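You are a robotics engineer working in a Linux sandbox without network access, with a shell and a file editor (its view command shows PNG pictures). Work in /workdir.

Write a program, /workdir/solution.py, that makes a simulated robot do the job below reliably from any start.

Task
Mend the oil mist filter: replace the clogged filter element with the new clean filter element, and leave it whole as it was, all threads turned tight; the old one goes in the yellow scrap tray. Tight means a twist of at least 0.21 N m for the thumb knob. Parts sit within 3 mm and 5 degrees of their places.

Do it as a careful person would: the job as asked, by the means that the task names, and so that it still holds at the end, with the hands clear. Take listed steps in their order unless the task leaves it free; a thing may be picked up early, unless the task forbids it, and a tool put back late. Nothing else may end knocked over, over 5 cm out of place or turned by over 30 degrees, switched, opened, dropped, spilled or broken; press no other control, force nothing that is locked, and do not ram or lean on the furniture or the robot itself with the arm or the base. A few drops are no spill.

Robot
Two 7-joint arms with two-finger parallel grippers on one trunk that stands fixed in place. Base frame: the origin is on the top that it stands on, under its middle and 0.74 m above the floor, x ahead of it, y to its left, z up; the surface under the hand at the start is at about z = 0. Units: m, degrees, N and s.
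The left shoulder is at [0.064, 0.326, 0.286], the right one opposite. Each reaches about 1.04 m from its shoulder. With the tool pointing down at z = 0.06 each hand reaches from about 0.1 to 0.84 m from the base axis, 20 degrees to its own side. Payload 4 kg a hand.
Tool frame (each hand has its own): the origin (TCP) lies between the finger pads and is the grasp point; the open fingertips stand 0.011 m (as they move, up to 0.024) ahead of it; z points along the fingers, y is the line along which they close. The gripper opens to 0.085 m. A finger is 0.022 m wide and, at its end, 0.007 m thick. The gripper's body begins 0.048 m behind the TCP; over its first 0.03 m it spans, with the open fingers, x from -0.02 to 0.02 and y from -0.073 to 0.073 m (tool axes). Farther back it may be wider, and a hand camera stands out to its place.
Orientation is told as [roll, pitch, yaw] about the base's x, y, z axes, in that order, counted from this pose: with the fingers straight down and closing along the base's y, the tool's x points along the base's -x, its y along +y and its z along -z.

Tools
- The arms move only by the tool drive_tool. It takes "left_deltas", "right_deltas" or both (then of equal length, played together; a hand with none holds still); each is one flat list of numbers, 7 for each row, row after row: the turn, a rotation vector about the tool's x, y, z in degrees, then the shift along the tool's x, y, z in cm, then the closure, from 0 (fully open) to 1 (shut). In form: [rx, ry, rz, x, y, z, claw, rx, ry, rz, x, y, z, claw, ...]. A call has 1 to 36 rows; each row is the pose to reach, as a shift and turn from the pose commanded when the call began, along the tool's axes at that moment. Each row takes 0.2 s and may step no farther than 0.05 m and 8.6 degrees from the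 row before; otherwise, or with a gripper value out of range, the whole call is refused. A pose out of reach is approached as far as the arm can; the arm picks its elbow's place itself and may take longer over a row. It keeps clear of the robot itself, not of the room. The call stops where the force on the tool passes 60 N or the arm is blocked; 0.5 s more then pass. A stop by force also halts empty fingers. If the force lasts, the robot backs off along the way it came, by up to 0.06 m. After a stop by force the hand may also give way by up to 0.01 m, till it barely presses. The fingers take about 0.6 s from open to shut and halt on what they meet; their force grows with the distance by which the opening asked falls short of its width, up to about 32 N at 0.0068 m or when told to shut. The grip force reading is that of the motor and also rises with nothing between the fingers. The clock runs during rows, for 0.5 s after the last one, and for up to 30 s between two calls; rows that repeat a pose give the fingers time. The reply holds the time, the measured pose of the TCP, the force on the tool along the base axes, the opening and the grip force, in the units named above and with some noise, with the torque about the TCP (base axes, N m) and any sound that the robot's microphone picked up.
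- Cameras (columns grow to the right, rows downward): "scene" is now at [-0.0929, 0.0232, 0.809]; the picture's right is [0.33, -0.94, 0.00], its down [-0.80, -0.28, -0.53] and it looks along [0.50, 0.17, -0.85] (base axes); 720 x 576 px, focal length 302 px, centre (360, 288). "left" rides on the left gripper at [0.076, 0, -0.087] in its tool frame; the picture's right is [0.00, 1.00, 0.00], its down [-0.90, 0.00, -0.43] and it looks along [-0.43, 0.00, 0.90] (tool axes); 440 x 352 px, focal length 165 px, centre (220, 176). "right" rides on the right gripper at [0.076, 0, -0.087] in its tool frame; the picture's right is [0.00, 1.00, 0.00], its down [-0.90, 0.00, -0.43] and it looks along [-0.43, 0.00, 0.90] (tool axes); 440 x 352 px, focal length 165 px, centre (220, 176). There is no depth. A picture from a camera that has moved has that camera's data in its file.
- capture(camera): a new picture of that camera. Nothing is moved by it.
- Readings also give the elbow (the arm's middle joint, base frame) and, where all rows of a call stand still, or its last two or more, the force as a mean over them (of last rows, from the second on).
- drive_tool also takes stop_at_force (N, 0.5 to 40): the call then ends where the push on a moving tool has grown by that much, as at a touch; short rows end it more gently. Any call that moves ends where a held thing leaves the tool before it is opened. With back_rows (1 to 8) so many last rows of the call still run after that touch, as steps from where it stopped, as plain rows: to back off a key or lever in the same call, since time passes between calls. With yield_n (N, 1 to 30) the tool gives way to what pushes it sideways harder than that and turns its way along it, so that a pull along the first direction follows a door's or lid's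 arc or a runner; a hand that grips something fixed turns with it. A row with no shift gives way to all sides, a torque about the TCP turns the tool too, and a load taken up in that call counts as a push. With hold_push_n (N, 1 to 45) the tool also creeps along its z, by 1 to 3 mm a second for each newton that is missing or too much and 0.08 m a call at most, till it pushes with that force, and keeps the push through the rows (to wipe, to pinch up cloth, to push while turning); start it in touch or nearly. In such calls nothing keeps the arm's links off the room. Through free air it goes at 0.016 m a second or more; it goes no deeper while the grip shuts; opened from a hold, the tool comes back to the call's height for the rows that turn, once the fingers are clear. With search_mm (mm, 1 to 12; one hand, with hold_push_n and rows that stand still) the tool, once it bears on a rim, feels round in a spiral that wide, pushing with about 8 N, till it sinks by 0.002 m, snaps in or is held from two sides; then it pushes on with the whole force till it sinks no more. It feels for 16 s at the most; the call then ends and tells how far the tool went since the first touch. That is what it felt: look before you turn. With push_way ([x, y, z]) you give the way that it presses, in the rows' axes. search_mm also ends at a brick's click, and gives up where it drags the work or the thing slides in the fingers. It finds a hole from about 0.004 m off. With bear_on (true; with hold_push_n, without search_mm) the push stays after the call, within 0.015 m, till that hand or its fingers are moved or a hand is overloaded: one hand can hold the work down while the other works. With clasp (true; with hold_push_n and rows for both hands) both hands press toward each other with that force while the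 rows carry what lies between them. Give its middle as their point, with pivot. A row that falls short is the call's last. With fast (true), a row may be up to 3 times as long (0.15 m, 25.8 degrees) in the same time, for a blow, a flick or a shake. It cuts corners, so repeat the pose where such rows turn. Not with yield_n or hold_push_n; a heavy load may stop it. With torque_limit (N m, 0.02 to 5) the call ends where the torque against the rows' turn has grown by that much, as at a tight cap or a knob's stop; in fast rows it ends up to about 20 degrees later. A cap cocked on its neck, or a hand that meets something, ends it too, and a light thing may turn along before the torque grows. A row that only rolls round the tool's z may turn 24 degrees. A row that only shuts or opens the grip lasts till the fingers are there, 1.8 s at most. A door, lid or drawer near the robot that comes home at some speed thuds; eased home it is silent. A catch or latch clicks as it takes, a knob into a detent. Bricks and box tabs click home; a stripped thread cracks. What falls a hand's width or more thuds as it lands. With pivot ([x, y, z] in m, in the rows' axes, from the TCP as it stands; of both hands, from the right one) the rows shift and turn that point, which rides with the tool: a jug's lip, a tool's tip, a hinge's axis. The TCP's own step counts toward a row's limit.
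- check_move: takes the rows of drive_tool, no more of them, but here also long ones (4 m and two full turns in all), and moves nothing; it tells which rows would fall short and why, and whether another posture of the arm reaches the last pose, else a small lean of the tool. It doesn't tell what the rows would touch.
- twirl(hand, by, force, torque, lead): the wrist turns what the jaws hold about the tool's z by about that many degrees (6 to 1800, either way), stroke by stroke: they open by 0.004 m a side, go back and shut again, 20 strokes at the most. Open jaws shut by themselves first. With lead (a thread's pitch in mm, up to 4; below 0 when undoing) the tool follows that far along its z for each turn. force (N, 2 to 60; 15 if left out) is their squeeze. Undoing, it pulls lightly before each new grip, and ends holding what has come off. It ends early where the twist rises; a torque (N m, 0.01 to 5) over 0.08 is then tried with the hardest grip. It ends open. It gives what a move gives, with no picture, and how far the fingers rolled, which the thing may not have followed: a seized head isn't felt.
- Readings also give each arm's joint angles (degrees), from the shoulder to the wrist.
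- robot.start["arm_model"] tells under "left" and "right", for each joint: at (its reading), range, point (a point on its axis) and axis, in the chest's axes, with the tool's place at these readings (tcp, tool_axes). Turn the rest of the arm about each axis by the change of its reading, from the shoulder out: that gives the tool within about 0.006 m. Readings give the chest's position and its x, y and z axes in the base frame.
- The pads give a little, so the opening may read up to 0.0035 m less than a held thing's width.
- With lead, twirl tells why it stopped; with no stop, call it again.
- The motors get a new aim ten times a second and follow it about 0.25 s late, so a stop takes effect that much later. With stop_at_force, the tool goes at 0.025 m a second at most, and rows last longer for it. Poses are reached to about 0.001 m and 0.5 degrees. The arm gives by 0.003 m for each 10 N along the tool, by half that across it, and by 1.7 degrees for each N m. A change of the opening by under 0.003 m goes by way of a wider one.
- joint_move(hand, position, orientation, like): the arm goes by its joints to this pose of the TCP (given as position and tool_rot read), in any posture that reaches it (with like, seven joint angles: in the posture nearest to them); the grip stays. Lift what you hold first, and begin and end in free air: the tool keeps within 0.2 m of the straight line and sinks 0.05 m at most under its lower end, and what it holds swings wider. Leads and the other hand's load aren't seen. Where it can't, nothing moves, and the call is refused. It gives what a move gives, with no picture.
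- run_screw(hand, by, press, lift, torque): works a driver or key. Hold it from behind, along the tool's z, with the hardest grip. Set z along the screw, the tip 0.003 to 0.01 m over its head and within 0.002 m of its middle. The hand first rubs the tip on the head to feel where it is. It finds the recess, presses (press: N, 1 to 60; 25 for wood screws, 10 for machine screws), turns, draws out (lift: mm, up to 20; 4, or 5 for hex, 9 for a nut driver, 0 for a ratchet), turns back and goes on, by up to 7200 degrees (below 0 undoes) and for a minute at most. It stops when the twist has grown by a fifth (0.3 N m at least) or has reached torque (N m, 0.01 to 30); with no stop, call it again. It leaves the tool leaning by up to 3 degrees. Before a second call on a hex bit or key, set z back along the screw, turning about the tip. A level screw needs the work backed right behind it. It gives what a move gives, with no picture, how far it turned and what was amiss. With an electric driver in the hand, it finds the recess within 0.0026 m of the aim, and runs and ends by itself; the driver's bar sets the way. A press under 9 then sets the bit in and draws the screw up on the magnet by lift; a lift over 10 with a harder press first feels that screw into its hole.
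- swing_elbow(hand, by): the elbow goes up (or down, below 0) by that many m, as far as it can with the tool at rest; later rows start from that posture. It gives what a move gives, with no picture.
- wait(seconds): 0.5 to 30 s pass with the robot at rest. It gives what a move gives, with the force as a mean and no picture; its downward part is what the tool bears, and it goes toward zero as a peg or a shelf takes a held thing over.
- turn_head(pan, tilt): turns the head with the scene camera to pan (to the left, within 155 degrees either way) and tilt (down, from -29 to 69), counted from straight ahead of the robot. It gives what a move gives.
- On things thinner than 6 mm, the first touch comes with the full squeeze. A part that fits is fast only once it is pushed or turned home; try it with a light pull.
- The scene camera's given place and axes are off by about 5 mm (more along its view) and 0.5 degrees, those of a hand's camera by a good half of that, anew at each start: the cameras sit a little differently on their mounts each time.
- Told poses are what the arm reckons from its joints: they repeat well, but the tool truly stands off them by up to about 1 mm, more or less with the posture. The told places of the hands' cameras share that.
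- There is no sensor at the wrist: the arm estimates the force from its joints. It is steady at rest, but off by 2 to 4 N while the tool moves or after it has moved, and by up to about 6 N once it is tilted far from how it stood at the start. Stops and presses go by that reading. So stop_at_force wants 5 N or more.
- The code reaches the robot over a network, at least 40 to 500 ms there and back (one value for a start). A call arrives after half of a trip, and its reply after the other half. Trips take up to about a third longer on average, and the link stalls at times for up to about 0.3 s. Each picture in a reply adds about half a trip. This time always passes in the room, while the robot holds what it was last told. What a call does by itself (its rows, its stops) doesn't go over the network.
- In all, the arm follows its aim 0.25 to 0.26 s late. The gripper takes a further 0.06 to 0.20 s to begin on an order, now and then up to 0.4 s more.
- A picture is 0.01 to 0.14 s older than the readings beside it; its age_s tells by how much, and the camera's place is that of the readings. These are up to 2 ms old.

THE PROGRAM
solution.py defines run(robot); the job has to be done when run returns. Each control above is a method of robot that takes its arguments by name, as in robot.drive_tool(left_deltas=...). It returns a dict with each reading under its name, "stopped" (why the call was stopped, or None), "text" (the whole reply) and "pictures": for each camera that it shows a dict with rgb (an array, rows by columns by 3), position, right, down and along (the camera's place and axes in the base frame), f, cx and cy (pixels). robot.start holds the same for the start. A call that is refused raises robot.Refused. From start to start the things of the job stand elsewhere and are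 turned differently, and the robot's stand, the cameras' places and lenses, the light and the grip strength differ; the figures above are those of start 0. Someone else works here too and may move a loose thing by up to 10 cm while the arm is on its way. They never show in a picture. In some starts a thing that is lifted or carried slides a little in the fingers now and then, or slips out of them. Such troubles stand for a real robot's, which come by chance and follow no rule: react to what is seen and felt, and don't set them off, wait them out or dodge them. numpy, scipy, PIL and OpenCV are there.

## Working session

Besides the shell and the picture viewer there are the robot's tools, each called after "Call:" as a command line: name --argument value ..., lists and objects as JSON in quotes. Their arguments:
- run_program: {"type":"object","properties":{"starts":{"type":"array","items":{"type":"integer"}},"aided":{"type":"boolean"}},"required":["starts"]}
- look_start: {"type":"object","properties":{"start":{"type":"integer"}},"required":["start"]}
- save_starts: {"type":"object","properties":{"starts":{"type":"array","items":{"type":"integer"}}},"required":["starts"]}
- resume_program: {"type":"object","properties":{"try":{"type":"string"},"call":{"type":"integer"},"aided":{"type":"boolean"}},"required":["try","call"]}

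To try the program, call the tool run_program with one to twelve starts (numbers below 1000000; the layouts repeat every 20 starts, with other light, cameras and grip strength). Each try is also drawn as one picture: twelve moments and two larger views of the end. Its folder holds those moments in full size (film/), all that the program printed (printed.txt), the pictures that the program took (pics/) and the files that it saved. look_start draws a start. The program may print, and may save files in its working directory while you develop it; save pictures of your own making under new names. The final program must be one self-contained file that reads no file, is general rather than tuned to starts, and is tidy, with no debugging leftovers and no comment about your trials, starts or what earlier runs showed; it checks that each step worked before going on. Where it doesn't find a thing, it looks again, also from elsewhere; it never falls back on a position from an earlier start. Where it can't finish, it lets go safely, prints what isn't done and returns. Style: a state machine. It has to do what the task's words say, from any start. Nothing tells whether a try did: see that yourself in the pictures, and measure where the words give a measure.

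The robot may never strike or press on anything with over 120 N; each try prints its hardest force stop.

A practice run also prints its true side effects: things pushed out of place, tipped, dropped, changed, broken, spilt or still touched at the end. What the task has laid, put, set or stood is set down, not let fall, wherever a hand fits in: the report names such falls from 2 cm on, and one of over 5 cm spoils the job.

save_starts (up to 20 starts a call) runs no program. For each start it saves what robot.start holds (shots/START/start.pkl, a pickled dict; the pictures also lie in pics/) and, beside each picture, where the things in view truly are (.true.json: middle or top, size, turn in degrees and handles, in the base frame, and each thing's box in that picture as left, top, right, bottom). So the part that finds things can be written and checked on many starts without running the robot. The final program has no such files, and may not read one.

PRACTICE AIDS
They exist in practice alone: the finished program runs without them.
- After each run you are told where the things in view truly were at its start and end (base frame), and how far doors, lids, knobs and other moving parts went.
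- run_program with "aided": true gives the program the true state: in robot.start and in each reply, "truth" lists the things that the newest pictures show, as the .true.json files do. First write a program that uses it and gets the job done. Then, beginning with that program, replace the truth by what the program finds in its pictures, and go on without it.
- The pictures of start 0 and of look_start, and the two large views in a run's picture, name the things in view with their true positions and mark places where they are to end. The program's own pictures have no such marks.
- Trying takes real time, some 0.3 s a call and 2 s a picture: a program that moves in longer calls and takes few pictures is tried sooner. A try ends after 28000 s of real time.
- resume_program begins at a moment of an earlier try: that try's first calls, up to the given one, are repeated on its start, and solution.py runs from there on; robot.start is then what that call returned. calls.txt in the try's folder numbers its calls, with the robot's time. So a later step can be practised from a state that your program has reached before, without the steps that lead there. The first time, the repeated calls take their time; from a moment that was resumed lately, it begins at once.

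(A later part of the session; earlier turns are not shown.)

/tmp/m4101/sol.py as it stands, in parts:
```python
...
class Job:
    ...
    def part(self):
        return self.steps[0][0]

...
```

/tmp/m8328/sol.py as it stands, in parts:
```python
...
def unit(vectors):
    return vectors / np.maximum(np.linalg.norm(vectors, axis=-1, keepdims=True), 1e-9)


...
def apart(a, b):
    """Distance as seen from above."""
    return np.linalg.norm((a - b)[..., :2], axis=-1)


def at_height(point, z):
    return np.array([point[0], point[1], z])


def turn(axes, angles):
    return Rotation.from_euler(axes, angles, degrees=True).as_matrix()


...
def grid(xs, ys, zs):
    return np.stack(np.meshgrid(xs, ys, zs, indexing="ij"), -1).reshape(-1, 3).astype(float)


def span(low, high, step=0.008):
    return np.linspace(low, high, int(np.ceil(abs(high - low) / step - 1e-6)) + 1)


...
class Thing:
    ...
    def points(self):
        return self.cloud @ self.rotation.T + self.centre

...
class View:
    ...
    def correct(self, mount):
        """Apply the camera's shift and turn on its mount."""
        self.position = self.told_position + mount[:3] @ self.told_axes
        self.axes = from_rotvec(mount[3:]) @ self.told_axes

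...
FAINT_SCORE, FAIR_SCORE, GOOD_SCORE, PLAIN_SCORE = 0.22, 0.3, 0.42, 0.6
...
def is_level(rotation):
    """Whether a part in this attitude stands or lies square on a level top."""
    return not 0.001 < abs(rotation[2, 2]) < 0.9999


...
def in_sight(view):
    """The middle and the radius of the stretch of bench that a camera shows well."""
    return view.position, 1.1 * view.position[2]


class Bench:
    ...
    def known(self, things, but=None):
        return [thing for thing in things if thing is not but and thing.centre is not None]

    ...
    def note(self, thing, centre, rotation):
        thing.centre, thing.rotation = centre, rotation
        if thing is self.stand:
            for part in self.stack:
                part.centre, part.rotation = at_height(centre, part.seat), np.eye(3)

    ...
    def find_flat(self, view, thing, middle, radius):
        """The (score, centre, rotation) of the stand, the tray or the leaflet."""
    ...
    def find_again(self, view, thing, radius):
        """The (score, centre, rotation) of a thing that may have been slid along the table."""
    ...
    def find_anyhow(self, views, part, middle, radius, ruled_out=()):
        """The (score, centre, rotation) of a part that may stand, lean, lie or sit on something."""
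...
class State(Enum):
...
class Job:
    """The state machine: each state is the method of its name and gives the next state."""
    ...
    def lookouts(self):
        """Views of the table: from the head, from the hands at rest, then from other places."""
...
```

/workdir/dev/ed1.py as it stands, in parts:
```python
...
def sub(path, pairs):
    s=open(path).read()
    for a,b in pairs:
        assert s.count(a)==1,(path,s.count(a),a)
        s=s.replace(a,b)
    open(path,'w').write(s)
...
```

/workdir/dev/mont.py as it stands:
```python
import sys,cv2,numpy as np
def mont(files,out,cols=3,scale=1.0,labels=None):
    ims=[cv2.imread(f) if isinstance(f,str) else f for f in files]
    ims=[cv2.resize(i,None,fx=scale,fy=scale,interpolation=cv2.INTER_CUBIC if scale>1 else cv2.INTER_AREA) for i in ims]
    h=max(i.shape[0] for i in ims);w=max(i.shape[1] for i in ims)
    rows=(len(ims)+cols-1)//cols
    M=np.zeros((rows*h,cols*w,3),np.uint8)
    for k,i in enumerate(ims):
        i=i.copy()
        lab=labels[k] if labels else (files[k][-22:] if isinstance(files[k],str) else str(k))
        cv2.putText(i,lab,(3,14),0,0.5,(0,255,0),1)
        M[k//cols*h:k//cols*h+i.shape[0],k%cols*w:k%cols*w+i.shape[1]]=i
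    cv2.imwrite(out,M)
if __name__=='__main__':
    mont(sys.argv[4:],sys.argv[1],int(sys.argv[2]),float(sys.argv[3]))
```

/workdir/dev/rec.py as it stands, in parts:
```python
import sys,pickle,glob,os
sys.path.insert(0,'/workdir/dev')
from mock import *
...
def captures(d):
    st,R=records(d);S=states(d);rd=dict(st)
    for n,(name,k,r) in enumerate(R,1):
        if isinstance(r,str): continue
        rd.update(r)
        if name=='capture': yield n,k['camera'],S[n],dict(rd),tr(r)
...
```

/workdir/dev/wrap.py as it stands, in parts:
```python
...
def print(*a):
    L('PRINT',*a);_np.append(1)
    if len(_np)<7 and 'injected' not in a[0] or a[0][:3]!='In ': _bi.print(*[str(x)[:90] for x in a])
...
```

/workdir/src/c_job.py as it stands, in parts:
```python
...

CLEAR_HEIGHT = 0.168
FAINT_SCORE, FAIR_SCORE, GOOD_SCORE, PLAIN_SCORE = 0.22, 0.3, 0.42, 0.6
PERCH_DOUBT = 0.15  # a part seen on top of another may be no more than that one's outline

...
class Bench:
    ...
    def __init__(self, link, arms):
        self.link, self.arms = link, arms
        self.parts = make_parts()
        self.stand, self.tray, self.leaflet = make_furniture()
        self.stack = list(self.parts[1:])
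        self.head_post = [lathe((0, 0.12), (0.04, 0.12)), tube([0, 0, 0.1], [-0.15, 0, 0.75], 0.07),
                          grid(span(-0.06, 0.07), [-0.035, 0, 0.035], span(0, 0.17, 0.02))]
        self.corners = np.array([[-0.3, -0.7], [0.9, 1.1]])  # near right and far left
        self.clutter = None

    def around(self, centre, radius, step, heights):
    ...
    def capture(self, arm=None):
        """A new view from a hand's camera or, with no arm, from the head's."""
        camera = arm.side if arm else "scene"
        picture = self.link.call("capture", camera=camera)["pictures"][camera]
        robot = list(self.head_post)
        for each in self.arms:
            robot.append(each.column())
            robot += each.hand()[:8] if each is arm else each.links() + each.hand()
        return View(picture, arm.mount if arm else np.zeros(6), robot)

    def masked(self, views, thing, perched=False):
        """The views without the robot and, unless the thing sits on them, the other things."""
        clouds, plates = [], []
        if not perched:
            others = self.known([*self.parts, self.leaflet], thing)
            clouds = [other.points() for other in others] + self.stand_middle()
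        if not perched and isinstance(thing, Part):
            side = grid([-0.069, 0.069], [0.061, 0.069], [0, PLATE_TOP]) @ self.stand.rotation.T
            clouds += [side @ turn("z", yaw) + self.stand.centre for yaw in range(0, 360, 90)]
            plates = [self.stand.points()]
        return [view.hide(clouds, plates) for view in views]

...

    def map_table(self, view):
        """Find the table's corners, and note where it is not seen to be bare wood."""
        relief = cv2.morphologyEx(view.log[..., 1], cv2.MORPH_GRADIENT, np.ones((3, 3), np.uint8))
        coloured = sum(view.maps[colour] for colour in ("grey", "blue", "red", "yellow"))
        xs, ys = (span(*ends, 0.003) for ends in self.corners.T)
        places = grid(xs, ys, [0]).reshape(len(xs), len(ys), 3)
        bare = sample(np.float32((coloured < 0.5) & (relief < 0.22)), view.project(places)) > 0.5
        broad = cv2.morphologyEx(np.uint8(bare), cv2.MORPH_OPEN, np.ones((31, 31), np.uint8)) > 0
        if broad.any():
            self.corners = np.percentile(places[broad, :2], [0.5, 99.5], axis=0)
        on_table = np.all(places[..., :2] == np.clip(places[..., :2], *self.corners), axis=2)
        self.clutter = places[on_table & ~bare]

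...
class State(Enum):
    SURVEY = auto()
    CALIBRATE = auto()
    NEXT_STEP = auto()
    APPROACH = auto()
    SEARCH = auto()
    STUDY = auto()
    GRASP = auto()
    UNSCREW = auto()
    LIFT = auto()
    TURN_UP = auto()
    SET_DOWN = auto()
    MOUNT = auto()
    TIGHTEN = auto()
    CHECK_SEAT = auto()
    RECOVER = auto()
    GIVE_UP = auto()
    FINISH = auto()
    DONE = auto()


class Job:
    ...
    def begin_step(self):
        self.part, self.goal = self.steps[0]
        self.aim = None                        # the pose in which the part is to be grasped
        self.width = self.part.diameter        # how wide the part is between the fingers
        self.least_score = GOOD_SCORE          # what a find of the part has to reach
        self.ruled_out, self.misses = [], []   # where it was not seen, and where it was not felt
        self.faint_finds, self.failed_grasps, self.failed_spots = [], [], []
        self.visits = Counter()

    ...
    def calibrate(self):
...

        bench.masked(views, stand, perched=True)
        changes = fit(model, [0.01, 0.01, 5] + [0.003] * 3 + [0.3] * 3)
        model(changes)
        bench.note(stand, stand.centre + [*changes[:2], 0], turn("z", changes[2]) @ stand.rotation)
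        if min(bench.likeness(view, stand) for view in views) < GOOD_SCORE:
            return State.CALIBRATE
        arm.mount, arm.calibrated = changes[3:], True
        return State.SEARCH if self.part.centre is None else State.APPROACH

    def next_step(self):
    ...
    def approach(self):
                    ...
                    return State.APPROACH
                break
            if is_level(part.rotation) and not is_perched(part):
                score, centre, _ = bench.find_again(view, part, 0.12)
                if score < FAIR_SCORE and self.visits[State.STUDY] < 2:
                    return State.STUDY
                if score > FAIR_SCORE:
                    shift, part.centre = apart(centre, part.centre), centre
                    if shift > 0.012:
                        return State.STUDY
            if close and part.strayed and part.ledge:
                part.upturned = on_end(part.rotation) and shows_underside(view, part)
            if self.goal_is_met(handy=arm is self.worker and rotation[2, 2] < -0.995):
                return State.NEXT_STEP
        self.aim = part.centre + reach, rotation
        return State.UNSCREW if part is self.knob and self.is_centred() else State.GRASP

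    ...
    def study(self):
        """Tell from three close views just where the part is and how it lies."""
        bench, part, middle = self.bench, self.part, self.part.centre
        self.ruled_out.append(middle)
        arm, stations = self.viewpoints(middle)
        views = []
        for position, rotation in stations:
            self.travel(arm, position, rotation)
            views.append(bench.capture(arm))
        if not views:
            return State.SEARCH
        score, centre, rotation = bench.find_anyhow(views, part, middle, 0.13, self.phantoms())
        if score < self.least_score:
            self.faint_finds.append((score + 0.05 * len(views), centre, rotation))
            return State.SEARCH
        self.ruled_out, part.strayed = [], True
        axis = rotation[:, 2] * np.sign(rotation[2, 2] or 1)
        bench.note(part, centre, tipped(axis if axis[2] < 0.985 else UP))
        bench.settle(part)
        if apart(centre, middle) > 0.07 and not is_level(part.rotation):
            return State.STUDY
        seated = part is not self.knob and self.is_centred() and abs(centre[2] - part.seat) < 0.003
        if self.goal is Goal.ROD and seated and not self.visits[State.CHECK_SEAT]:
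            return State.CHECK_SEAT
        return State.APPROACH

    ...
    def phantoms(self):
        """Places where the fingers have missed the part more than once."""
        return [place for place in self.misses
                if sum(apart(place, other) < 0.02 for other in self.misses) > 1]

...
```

View /workdir/v/a.png

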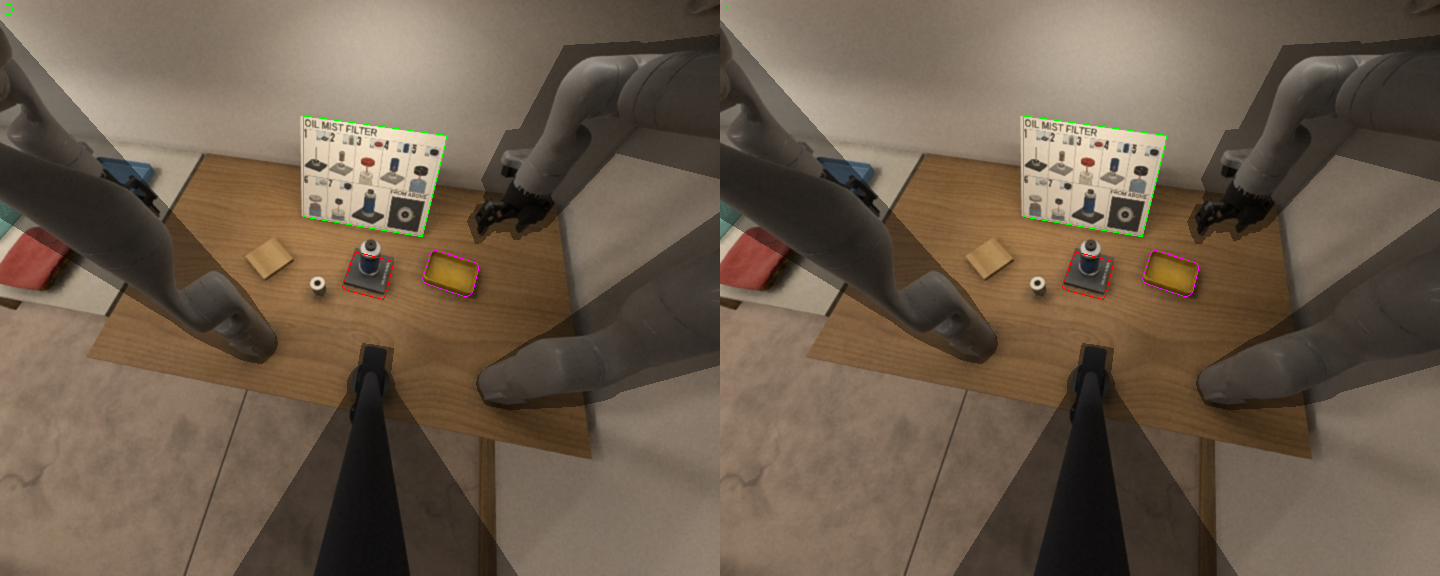

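```bash
cd /workdir; mkdir -p old/src024; cp src/*.py old/src024/; cat dev/ed1.py; cat > /tmp/e.py <<'E'
import sys;sys.path.insert(0,'/workdir/dev')
from ed1 import *
sub(C,[
("""CLEAR_HEIGHT = 0.168
""","""CLEAR_HEIGHT = 0.168
WORK_AREA = np.array([[-0.3, -0.7], [0.9, 1.1]])  # near right and far left corner
"""),
("""        self.corners = np.array([[-0.3, -0.7], [0.9, 1.1]])  # near right and far left
        self.clutter = None
""","""        self.head_mount = np.zeros(6)
        self.corners, self.clutter = WORK_AREA, None
"""),
("arm.mount if arm else np.zeros(6), robot)","arm.mount if arm else self.head_mount, robot)"),
("""            plates = [self.stand.points()]
""","""            margin = grid([-0.01, 0.01], [-0.01, 0.01], [0])
            clouds += [np.concatenate(sheet.points() + margin[:, None])
                       for sheet in self.known([self.leaflet])]
            plates = [self.stand.points()]
"""),
("""    def map_table(self, view):
""",'''    def align_head(self, view):
        """Correct the turn of the head's camera, so that it shows the stand where it is."""
        score, centre, _ = self.find_again(view, self.stand, 0.03)
        if score > GOOD_SCORE:
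            true, seen = unit(self.stand.centre - view.position), unit(centre - view.position)
            self.head_mount[3:] += np.degrees(view.axes @ np.cross(true, seen))
            view.correct(self.head_mount)

    def map_table(self, view):
'''),
("xs, ys = (span(*ends, 0.003) for ends in self.corners.T)","xs, ys = (span(*ends, 0.003) for ends in WORK_AREA.T)"),
("""    CALIBRATE = auto()
""","""    CALIBRATE = auto()
    REMAP = auto()
"""),
("""        return State.SEARCH if self.part.centre is None else State.APPROACH
""",'''        return State.REMAP if self.part.centre is None else State.APPROACH

    def remap(self):
        """Set the head's camera right by the measured stand, and map the table anew with it."""
        bench, view = self.bench, next(self.lookouts())
        bench.align_head(view)
        bench.map_table(view)
        for thing in bench.known([bench.leaflet, bench.tray]):
            score, centre, rotation = bench.find_again(view, thing, 0.12)
            if score > GOOD_SCORE:
                bench.note(thing, centre, rotation)
        return State.SEARCH
'''),
])
E
python /tmp/e.py
cat > dev/t26.py <<'E'
from rec import *
seen=set()
ds=sorted(glob.glob('runs/01[0-4]_*')+glob.glob('runs/016_*')+glob.glob('runs/024_*'))[::-1]
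for i,d in enumerate(ds):
    n=d.split('start')[1]
    if n in seen or not os.path.exists(d+'/rec.pkl'): continue
    seen.add(n)
    if len(seen)%2!=int(sys.argv[1]): continue
    cs=list(captures(d))[:30];sc=[c for c in cs if c[1]=='scene'][:2];T={}
    if len(sc)<2: continue
    for x in cs[::-1]: T.update(x[4])
    c=sc[1];T.update(c[4])
    class R:
        start=c[3];Refused=KeyError
        def capture(s,camera): return c[3]
    t0=time.time();j=Job(R());b=j.bench;v=b.capture();b.map_table(v);o=[]
    K=((b.leaflet,'filter leaflet'),(b.stand,'filter stand'),(b.tray,'yellow scrap tray'))
    err=lambda th,k: ((th.centre-T[k]['centre'])[:2]*1000).round().astype(int) if k in T else None
    for th,k in K:
        s,ce,ro=b.find_flat(v,th,*in_sight(v));b.note(th,ce,ro)
        o.append(f"{err(th,k)}")
    t=T['filter stand'];b.note(b.stand,at_height(t['centre'],0),turn('z',t['yaw']))
    j.lookouts=lambda: iter([b.capture()])
    j.remap();o.append('->')
    o+=[f"{err(th,k)}" for th,k in K[::2]]
    v=b.capture();tc=np.array(T['clean filter element']['centre'])
    s,ce,ro=b.find_anyhow([v],j.clean,*in_sight(v));s2,ce2,_=b.find_anyhow([v],j.clean,*in_sight(v),[tc+x for x in grid([-.02,.02],[-.02,.02],[0])])
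    print(n,b.head_mount[3:],*o,f"| {s:.2f} {1000*apart(ce,tc):.0f} false {s2:.2f} {(ce2*1000).round()}",round(time.time()-t0,1),flush=True)
E
export OMP_NUM_THREADS=1; (timeout 550 python -W ignore dev/t26.py 0 > /tmp/a0 2>&1 &  timeout 550 python -W ignore dev/t26.py 1 > /tmp/a1 2>&1; wait); sort -n /tmp/a0 /tmp/a1
```

```text
import re
def sub(path, pairs):
    s=open(path).read()
    for a,b in pairs:
        assert s.count(a)==1,(path,s.count(a),a)
        s=s.replace(a,b)
    open(path,'w').write(s)
def meth(path,name,text,indent='    '):
    """replace a whole function or method"""
    s=open(path).read()
    m=re.search(rf'^{indent}def {name}\(.*?\n(?=\n*(?:{indent}[^ \n]|[^ \n])|\Z)',s,re.S|re.M)
    assert m,name
    open(path,'w').write(s[:m.start()]+text.lstrip('\n')+s[m.end():])
A,B,C='/workdir/src/a_see.py','/workdir/src/b_arm.py','/workdir/src/c_job.py'
0 [ 0.5 -0.2  0. ] [13  3] [7 4] [6 0] -> [3 0] [-1 -4] | 0.69 4 false 0.30 [450. 395.  19.] 5.4
1 [ 0.3 -0.6  0. ] [ 5 11] [ 3 10] [ 3 10] -> [0 0] [0 0] | 0.91 2 false 0.23 [412. 342.  18.] 5.3
2 [0.5 0.1 0. ] [ 9 -4] [9 1] [ 0 -4] -> [-3 -4] [-10  -4] | 0.83 13 false 0.27 [328. 493.  19.] 5.2
3 [-0.1 -0.7  0. ] [-2 11] [-4 11] [-7 10] -> [ 2 -1] [-3 -1] | 0.58 5 false 0.35 [-85. 823.  41.] 5.3
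4 [0.2 0.4 0. ] [ 8 -5] [ 5 -6] [ 5 -7] -> [2 1] [-1  0] | 0.60 6 false 0.34 [729. 536.  41.] 5.2
5 [ 0.3  0.3 -0. ] [7 0] [ 6 -3] [ 7 -3] -> [-1  1] [1 1] | 0.85 7 false 0.31 [356. 226.  18.] 5.2
6 [-0.3  0.1 -0. ] [-7 -9] [-6 -3] [-7  2] -> [ 0 -4] [-2  4] | 0.67 14 false 0.34 [ 722. -259.   39.] 5.1
7 [0.4 0.1 0. ] [12  3] [ 7 -1] [13 -5] -> [4 3] [ 6 -3] | 0.73 3 false 0.28 [293. 429.  19.] 5.3
8 [0.2 0.2 0. ] [ 1 -5] [ 3 -3] [ 2 -7] -> [-4 -3] [-1 -3] | 0.66 10 false 0.25 [715. 736.  38.] 5.2
9 [-0.1  0.1 -0. ] [-2 -1] [-2 -1] [ 4 -2] -> [1 0] [ 7 -1] | 0.65 1 false 0.26 [615. 759.  39.] 5.1
10 [ 0.2 -0.4  0.1] [-1  0] [-3  1] [-8  0] -> [-5 -7] [-11  -6] | 0.72 3 false 0.28 [395. 506.  20.] 5.0
11 [-0.7 -0.2 -0.1] [-13   2] [-12   1] [-13   5] -> [ 2 -1] [-1  1] | 0.78 2 false 0.27 [463. 436.  19.] 5.0
12 [ 0.5 -0.4  0. ] [14  8] [8 7] [6 5] -> [ 4 -1] [-3 -1] | 0.88 5 false 0.35 [279. 513.  19.] 5.2
13 [-0.4  0.2 -0. ] [-5  1] [-7 -5] [-2 -3] -> [3 4] [4 0] | 0.68 3 false 0.37 [  2. 763.  40.] 5.0
14 [0.7 0.8 0.2] [  8 -16] [ 15 -10] [10 -8] -> [-8 -6] [-2  3] | 0.26 374 false 0.26 [614. 600.  41.] 5.1
15 [ 0.1 -0.1 -0. ] [3 4] [1 2] [0 4] -> [2 2] [-1  2] | 0.70 8 false 0.34 [-38. 768.  40.] 5.2
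16 [0.5 0.1 0. ] [12  3] [8 0] [9 0] -> [1 3] [1 1] | 0.54 1 false 0.31 [722. 776.  41.] 5.1
17 [0.6 0.  0.1] [11  3] [9 2] [10  2] -> [-1 -1] [2 1] | 0.65 13 false 0.35 [674. 563.  42.] 5.2
18 [ 0.1 -0.8 -0.1] [ 1 15] [-1 13] [-5 13] -> [2 1] [-4  1] | 0.85 11 false 0.29 [435. 415.  19.] 5.2
19 [ 0.1 -0.6  0. ] [4 8] [1 9] [1 7] -> [ 4 -1] [ 1 -3] | 0.74 1 false 0.29 [321. 401.  19.] 5.2
20 [ 0.4  0.6 -0. ] [ 9 -4] [ 8 -9] [10 -8] -> [-1  6] [2 3] | 0.63 5 false 0.31 [715. 752.  41.] 5.2
21 [ 0.5 -0.3  0. ] [14  5] [8 6] [8 0] -> [3 1] [ 1 -4] | 0.99 3 false 0.29 [ 560. -511.   39.] 5.3
22 [-0.4 -0.1 -0. ] [-1 -6] [-6  0] [-10  -7] -> [ 8 -7] [-2 -8] | 0.83 25 false 0.30 [329. 497.  20.] 5.4
23 [ 0.3 -0.2  0. ] [8 5] [5 4] [4 2] -> [2 0] [-1 -2] | 0.76 10 false 0.39 [-79. 821.  40.] 5.4
24 [ 0.1 -0.3 -0. ] [5 6] [2 5] [0 2] -> [3 0] [-1 -3] | 0.57 2 false 0.30 [231. 439.  19.] 5.2
25 [-0.2 -0.7  0. ] [-5  9] [-5  9] [-7 11] -> [1 0] [-2  0] | 0.72 2 false 0.31 [362. 232.  19.] 5.3
26 [-0.1 -0.1 -0. ] [0 2] [-2  2] [0 3] -> [2 0] [1 2] | 0.64 6 false 0.38 [731. 662.  40.] 5.4
27 [-0.3  0.1 -0. ] [-8 -6] [-4 -2] [-5  4] -> [-3  3] [-1  6] | 0.81 4 false 0.30 [  43. -291.   30.] 5.2
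29 [ 0.4  0.  -0. ] [6 4] [6 1] [2 2] -> [-2  4] [-4  3] | 0.52 10 false 0.32 [-88. 762.  40.] 5.4
34 [0.2 0.1 0. ] [ 4 -1] [3 0] [-5 -1] -> [ 0 -1] [-8 -1] | 0.40 397 false 0.40 [631. 642.  41.] 5.4
35 [0.  0.3 0. ] [ 7 -5] [ 2 -5] [ 0 -8] -> [5 0] [-1 -2] | 0.60 9 false 0.34 [  3. 780.  40.] 5.7
38 [0.3 0.4 0.1] [ 8 -5] [ 7 -4] [-2 -3] -> [0 0] [-8  2] | 0.79 12 false 0.31 [437. 415.  20.] 5.6
40 [0.4 0.  0. ] [10  0] [6 1] [ 3 -2] -> [3 0] [-3 -1] | 0.65 1 false 0.29 [451. 398.  21.] 5.8
43 [-0.4  0.3 -0. ] [-6 -6] [-6 -6] [ 0 -7] -> [1 2] [ 3 -1] | 0.70 2 false 0.32 [-92. 816.  40.] 5.7
45 [ 0.1 -0.4  0. ] [5 9] [1 6] [-1  2] -> [4 2] [-2 -4] | 0.59 4 false 0.36 [362. 231.  19.] 6.2
48 [ 0.2 -0.2  0. ] [3 4] [3 4] [4 5] -> [-1 -2] [1 1] | 0.51 6 false 0.38 [718. 461.  42.] 5.9
49 [-0.6  0.5 -0. ] [ -7 -10] [-7 -9] [ -7 -11] -> [ 2 -1] [ 0 -2] | 0.68 8 false 0.36 [-87. 779.  41.] 6.5
50 [ 0.3 -0.1  0.1] [7 2] [5 3] [-3  4] -> [0 0] [-8  2] | 0.66 11 false 0.31 [389. 519.  20.] 6.1
51 [-0.6 -0.1 -0. ] [-8  0] [-10  -1] [-5 -2] -> [4 1] [ 4 -3] | 0.75 5 false 0.30 [461. 436.  19.] 6.3
52 [-0.2  0.1 -0. ] [ 1 -1] [-3 -2] [ 1 -6] -> [5 1] [ 4 -4] | 0.88 13 false 0.29 [282. 520.  20.] 6.4
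53 [ 0.1 -0.5 -0. ] [4 8] [1 9] [3 4] -> [ 3 -1] [ 1 -7] | 0.75 4 false 0.35 [  0. 780.  41.] 6.4
56 [ 0.2 -0.4  0. ] [4 2] [0 4] [-3  1] -> [ 1 -4] [-4 -5] | 0.58 2 false 0.31 [429. 402.  18.] 6.4
57 [-0.1 -0.2 -0. ] [0 3] [-3  3] [1 2] -> [3 0] [ 4 -1] | 0.59 12 false 0.29 [-36. 868.  40.] 6.4
58 [ 0.6 -0.7  0. ] [ 6 10] [ 9 15] [-1  7] -> [-5 -4] [-6 -4] | 0.76 3 false 0.28 [432. 415.  20.] 6.2
63 [ 0.1 -0.6  0. ] [ 3 11] [0 9] [-4  6] -> [3 2] [-4 -2] | 0.61 2 false 0.26 [ 555. -507.   40.] 6.3
65 [-0.   0.3 -0. ] [ 1 -6] [ 1 -4] [-6 -3] -> [ 0 -4] [-7  1] | 0.56 12 false 0.33 [364. 232.  19.] 6.2
72 [-0.3 -0.6  0. ] [-4  7] [-7  7] [-4  7] -> [ 5 -1] [ 3 -2] | 0.90 1 false 0.34 [280. 514.  18.] 6.4
81 [0.4 0.  0. ] [13  0] [6 1] [ 7 -5] -> [4 0] [ 0 -5] | 0.97 4 false 0.37 [ 80. 565.  20.] 6.6
82 [ 0.1 -0.4  0. ] [1 6] [1 6] [-7  8] -> [0 0] [-7  1] | 0.81 5 false 0.29 [344. 480.  19.] 6.4
86 [-0.1  0.1 -0. ] [1 1] [-1 -3] [ 5 -3] -> [3 5] [ 6 -1] | 0.66 3 false 0.38 [729. 670.  38.] 6.2
89 [-0.1  0.2 -0. ] [-3 -2] [-1 -3] [-1 -1] -> [-1  1] [0 1] | 0.47 2 false 0.22 [614. 756.  38.] 6.2
92 [-0.5  0.2 -0. ] [-6 -1] [-8 -4] [-2 -5] -> [4 3] [ 6 -2] | 0.81 6 false 0.29 [276. 516.  19.] 6.2
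93 [-0.3  0.1 -0. ] [-2  1] [-5 -3] [ 5 -3] -> [4 3] [ 9 -1] | 0.57 3 false 0.31 [724. 710.  40.] 6.0
94 [ 0.   0.2 -0. ] [ 2 -2] [ 0 -3] [-3 -3] -> [1 1] [-4 -1] | 0.31 445 false 0.31 [633. 775.  40.] 6.0
95 [ 0.9  0.1 -0. ] [24 -4] [17  1] [13 -4] -> [ 4 -3] [-3 -3] | 0.50 3 false 0.36 [272. 206.  19.] 6.2
96 [ 0.2 -0.2  0. ] [2 4] [8 7] [1 6] -> [-2 -6] [-2  3] | 0.50 7 false 0.33 [422. 393.  19.] 5.9
97 [0.1 0.2 0. ] [5 0] [ 2 -3] [ 8 -4] -> [3 3] [ 6 -1] | 0.70 0 false 0.43 [243. 423.  19.] 6.2
98 [0.3 0.2 0.1] [10 -3] [13  2] [ 4 -6] -> [2 0] [-2 -3] | 0.80 2 false 0.29 [437. 420.  20.] 6.4
99 [-0.1 -0.3  0. ] [0 7] [-3  5] [1 4] -> [3 2] [ 3 -1] | 0.75 5 false 0.29 [311. 418.  20.] 6.2
106 [0.2 0.3 0.1] [ 6 -6] [ 4 -5] [ 3 -4] -> [ 2 -1] [-1  1] | 0.57 5 false 0.27 [371. 476.  19.] 6.2
```

```bash
cd /workdir; cat > /tmp/e.py <<'E'
import sys;sys.path.insert(0,'/workdir/dev')
from ed1 import *
sub(C,[
("""                    if shift > 0.012:
                        return State.STUDY
""","""                    if shift > 0.012:
                        return State.STUDY if self.visits[State.STUDY] % 3 < 2 else State.SEARCH
"""),
("""        if apart(centre, middle) > 0.07 and not is_level(part.rotation):
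            return State.STUDY
""","""        if apart(centre, middle) > 0.07:
            self.misses.append(middle)
            if not is_level(part.rotation):
                return State.STUDY
"""),
("Places where the fingers have missed the part more than once.","Places where the part seemed to be, but has been missed more than once."),
("   # where it was not seen, and where it was not felt","   # where it was not seen, and where it was missed"),
])
E
python /tmp/e.py; cat dev/lg.sh; grep -n "^==" runs/024_start94/log.txt | grep -n "housing ROD"; grep -n "^==" runs/024_start82/log.txt | grep "element ROD";  grep -n "^==" runs/024_start92/log.txt | grep "seal"
```

```text
#!/bin/bash
# usage: lg.sh rundir from to
awk -v a=$2 -v b=$3 '{ if ($1 ~ /^[0-9]+$/) n=$1; if (n>=a && n<=b) print }' /workdir/runs/$1/log.txt | sed -E 's/\["(right|left) joints allow[^"]*"\]?//; s/; the commanded pose is now the measured one//; s/-?0\.0, /0, /g; s/  +/ /g; s/, /,/g; s/stop_at_force/saf/; s/ \((right|left) hand\)//' | cut -c1-${4:-230}
52:308:== APPROACH filter housing ROD [ 0.4409 -0.0752  0.038 ] [0. 0. 1.] stand [0.222  0.3126 0.    ] hold None rt 592
53:315:== GRASP filter housing ROD [ 0.4407 -0.075   0.038 ] [0. 0. 1.] stand [0.222  0.3126 0.    ] hold None rt 599
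54:319:== LIFT filter housing ROD [ 0.4407 -0.075   0.038 ] [0. 0. 1.] stand [0.222  0.3126 0.    ] hold [ 0.0005 -0.      0.033 ] rt 604
55:321:== MOUNT filter housing ROD [ 0.4407 -0.075   0.038 ] [0. 0. 1.] stand [0.222  0.3126 0.    ] hold [ 0.0005 -0.      0.033 ] rt 606
56:330:== CHECK_SEAT filter housing ROD [0.222  0.3126 0.078 ] [0. 0. 1.] stand [0.222  0.3126 0.    ] hold None rt 624
57:337:== STUDY filter housing ROD [0.222  0.3126 0.078 ] [0. 0. 1.] stand [0.222  0.3126 0.    ] hold None rt 629
58:345:== APPROACH filter housing ROD [0.2222 0.3115 0.0772] [0. 0. 1.] stand [0.222  0.3126 0.    ] hold None rt 636
59:350:== GRASP filter housing ROD [0.2222 0.3115 0.0772] [0. 0. 1.] stand [0.222  0.3126 0.    ] hold None rt 641
60:354:== LIFT filter housing ROD [0.2222 0.3115 0.0772] [0. 0. 1.] stand [0.222  0.3126 0.    ] hold [0.0003 0.     0.0327] rt 644
61:356:== MOUNT filter housing ROD [0.2222 0.3115 0.0772] [0. 0. 1.] stand [0.222  0.3126 0.    ] hold [0.0003 0.     0.0327] rt 650
62:366:== CHECK_SEAT filter housing ROD [0.222  0.3126 0.078 ] [0. 0. 1.] stand [0.222  0.3126 0.    ] hold None rt 691
63:373:== NEXT_STEP filter housing ROD [0.222  0.3126 0.078 ] [0. 0. 1.] stand [0.222  0.3126 0.    ] hold None rt 696
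223:== APPROACH clean filter element ROD [0.3309 0.0298 0.028 ] [0. 0. 1.] stand [0.1952 0.1147 0.    ] hold None rt 449
229:== GRASP clean filter element ROD [0.3317 0.0277 0.028 ] [0. 0. 1.] stand [0.1952 0.1147 0.    ] hold None rt 455
233:== LIFT clean filter element ROD [0.3317 0.0277 0.028 ] [0. 0. 1.] stand [0.1952 0.1147 0.    ] hold [ 0.0001 -0.      0.0255] rt 459
235:== MOUNT clean filter element ROD [0.3317 0.0277 0.028 ] [0. 0. 1.] stand [0.1952 0.1147 0.    ] hold [ 0.0001 -0.      0.0255] rt 462
247:== SET_DOWN clean filter element ROD [0.1955 0.1154 0.1977] [ 0.0006 -0.0038  1.    ] stand [0.1952 0.1147 0.    ] hold [0.0001 0.     0.0255] rt 542
256:== APPROACH clean filter element ROD [0.3328 0.0297 0.028 ] [0. 0. 1.] stand [0.1952 0.1147 0.    ] hold None rt 556
262:== GRASP clean filter element ROD [0.3329 0.0297 0.028 ] [0. 0. 1.] stand [0.1952 0.1147 0.    ] hold None rt 562
266:== LIFT clean filter element ROD [0.3329 0.0297 0.028 ] [0. 0. 1.] stand [0.1952 0.1147 0.    ] hold [-0.0001 -0.      0.0263] rt 566
268:== MOUNT clean filter element ROD [0.3329 0.0297 0.028 ] [0. 0. 1.] stand [0.1952 0.1147 0.    ] hold [-0.0001 -0.      0.0263] rt 568
280:== SET_DOWN clean filter element ROD [0.1948 0.1146 0.1971] [-0.0005 -0.0017  1.    ] stand [0.1947 0.1154 0.    ] hold [-0.0001  0.      0.0263] rt 625
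289:== APPROACH clean filter element ROD [0.332  0.0303 0.028 ] [0. 0. 1.] stand [0.1947 0.1154 0.    ] hold None rt 635
295:== GRASP clean filter element ROD [0.3322 0.0302 0.028 ] [0. 0. 1.] stand [0.1947 0.1154 0.    ] hold None rt 641
299:== LIFT clean filter element ROD [0.3322 0.0302 0.028 ] [0. 0. 1.] stand [0.1947 0.1154 0.    ] hold [-0.0005 -0.      0.0262] rt 644
301:== MOUNT clean filter element ROD [0.3322 0.0302 0.028 ] [0. 0. 1.] stand [0.1947 0.1154 0.    ] hold [-0.0005 -0.      0.0262] rt 647
309:== CHECK_SEAT clean filter element ROD [0.1947 0.1154 0.074 ] [0. 0. 1.] stand [0.1947 0.1154 0.    ] hold None rt 662
316:== NEXT_STEP clean filter element ROD [0.1947 0.1154 0.074 ] [0. 0. 1.] stand [0.1947 0.1154 0.    ] hold None rt 667
183:== APPROACH seal disc TABLE [0.2121 0.0831 0.1065] [0. 0. 1.] stand [0.2121 0.0831 0.    ] hold None rt 387
187:== GRASP seal disc TABLE [0.2121 0.0831 0.1065] [0. 0. 1.] stand [0.2121 0.0831 0.    ] hold None rt 389
191:== LIFT seal disc TABLE [0.2121 0.0831 0.1065] [0. 0. 1.] stand [0.2121 0.0831 0.    ] hold [0.0004 0.     0.0193] rt 392
193:== SET_DOWN seal disc TABLE [0.2121 0.0831 0.1065] [0. 0. 1.] stand [0.2121 0.0831 0.    ] hold [0.0004 0.     0.0193] rt 396
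202:== NEXT_STEP seal disc TABLE [0.3975 0.1212 0.0045] [0. 0. 1.] stand [0.2121 0.0831 0.    ] hold None rt 406
254:== APPROACH seal disc ROD [0.3975 0.1212 0.0045] [0. 0. 1.] stand [0.2121 0.0831 0.    ] hold None rt 485
260:== GRASP seal disc ROD [0.3972 0.1214 0.0045] [0. 0. 1.] stand [0.2121 0.0831 0.    ] hold None rt 490
265:== RECOVER seal disc ROD [0.3972 0.1214 0.0045] [0. 0. 1.] stand [0.2121 0.0831 0.    ] hold None rt 493
269:== STUDY seal disc ROD [0.3972 0.1214 0.0045] [0. 0. 1.] stand [0.2121 0.0831 0.    ] hold None rt 499
276:== APPROACH seal disc ROD [0.4377 0.0335 0.0045] [0. 0. 1.] stand [0.2121 0.0831 0.    ] hold None rt 505
287:== GRASP seal disc ROD [0.4408 0.0341 0.0045] [0. 0. 1.] stand [0.2121 0.0831 0.    ] hold None rt 520
291:== LIFT seal disc ROD [0.4408 0.0341 0.0045] [0. 0. 1.] stand [0.2121 0.0831 0.    ] hold [0.0003 0.     0.0198] rt 523
293:== SET_DOWN seal disc ROD [0.4408 0.0341 0.0045] [0. 0. 1.] stand [0.2121 0.0831 0.    ] hold [0.0003 0.     0.0198] rt 525
303:== APPROACH seal disc ROD [0.3398 0.1829 0.0045] [0. 0. 1.] stand [0.2121 0.0831 0.    ] hold None rt 537
314:== GRASP seal disc ROD [0.3402 0.1782 0.0045] [0. 0. 1.] stand [0.2121 0.0831 0.    ] hold None rt 550
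318:== LIFT seal disc ROD [0.3402 0.1782 0.0045] [0. 0. 1.] stand [0.2121 0.0831 0.    ] hold [0.0003 0.     0.0191] rt 552
320:== MOUNT seal disc ROD [0.3402 0.1782 0.0045] [0. 0. 1.] stand [0.2121 0.0831 0.    ] hold [0.0003 0.     0.0191] rt 554
330:== CHECK_SEAT seal disc ROD [0.2121 0.0831 0.1065] [0. 0. 1.] stand [0.2121 0.0831 0.    ] hold None rt 570
337:== NEXT_STEP seal disc ROD [0.2121 0.0831 0.1065] [0. 0. 1.] stand [0.2121 0.0831 0.    ] hold None rt 577
```

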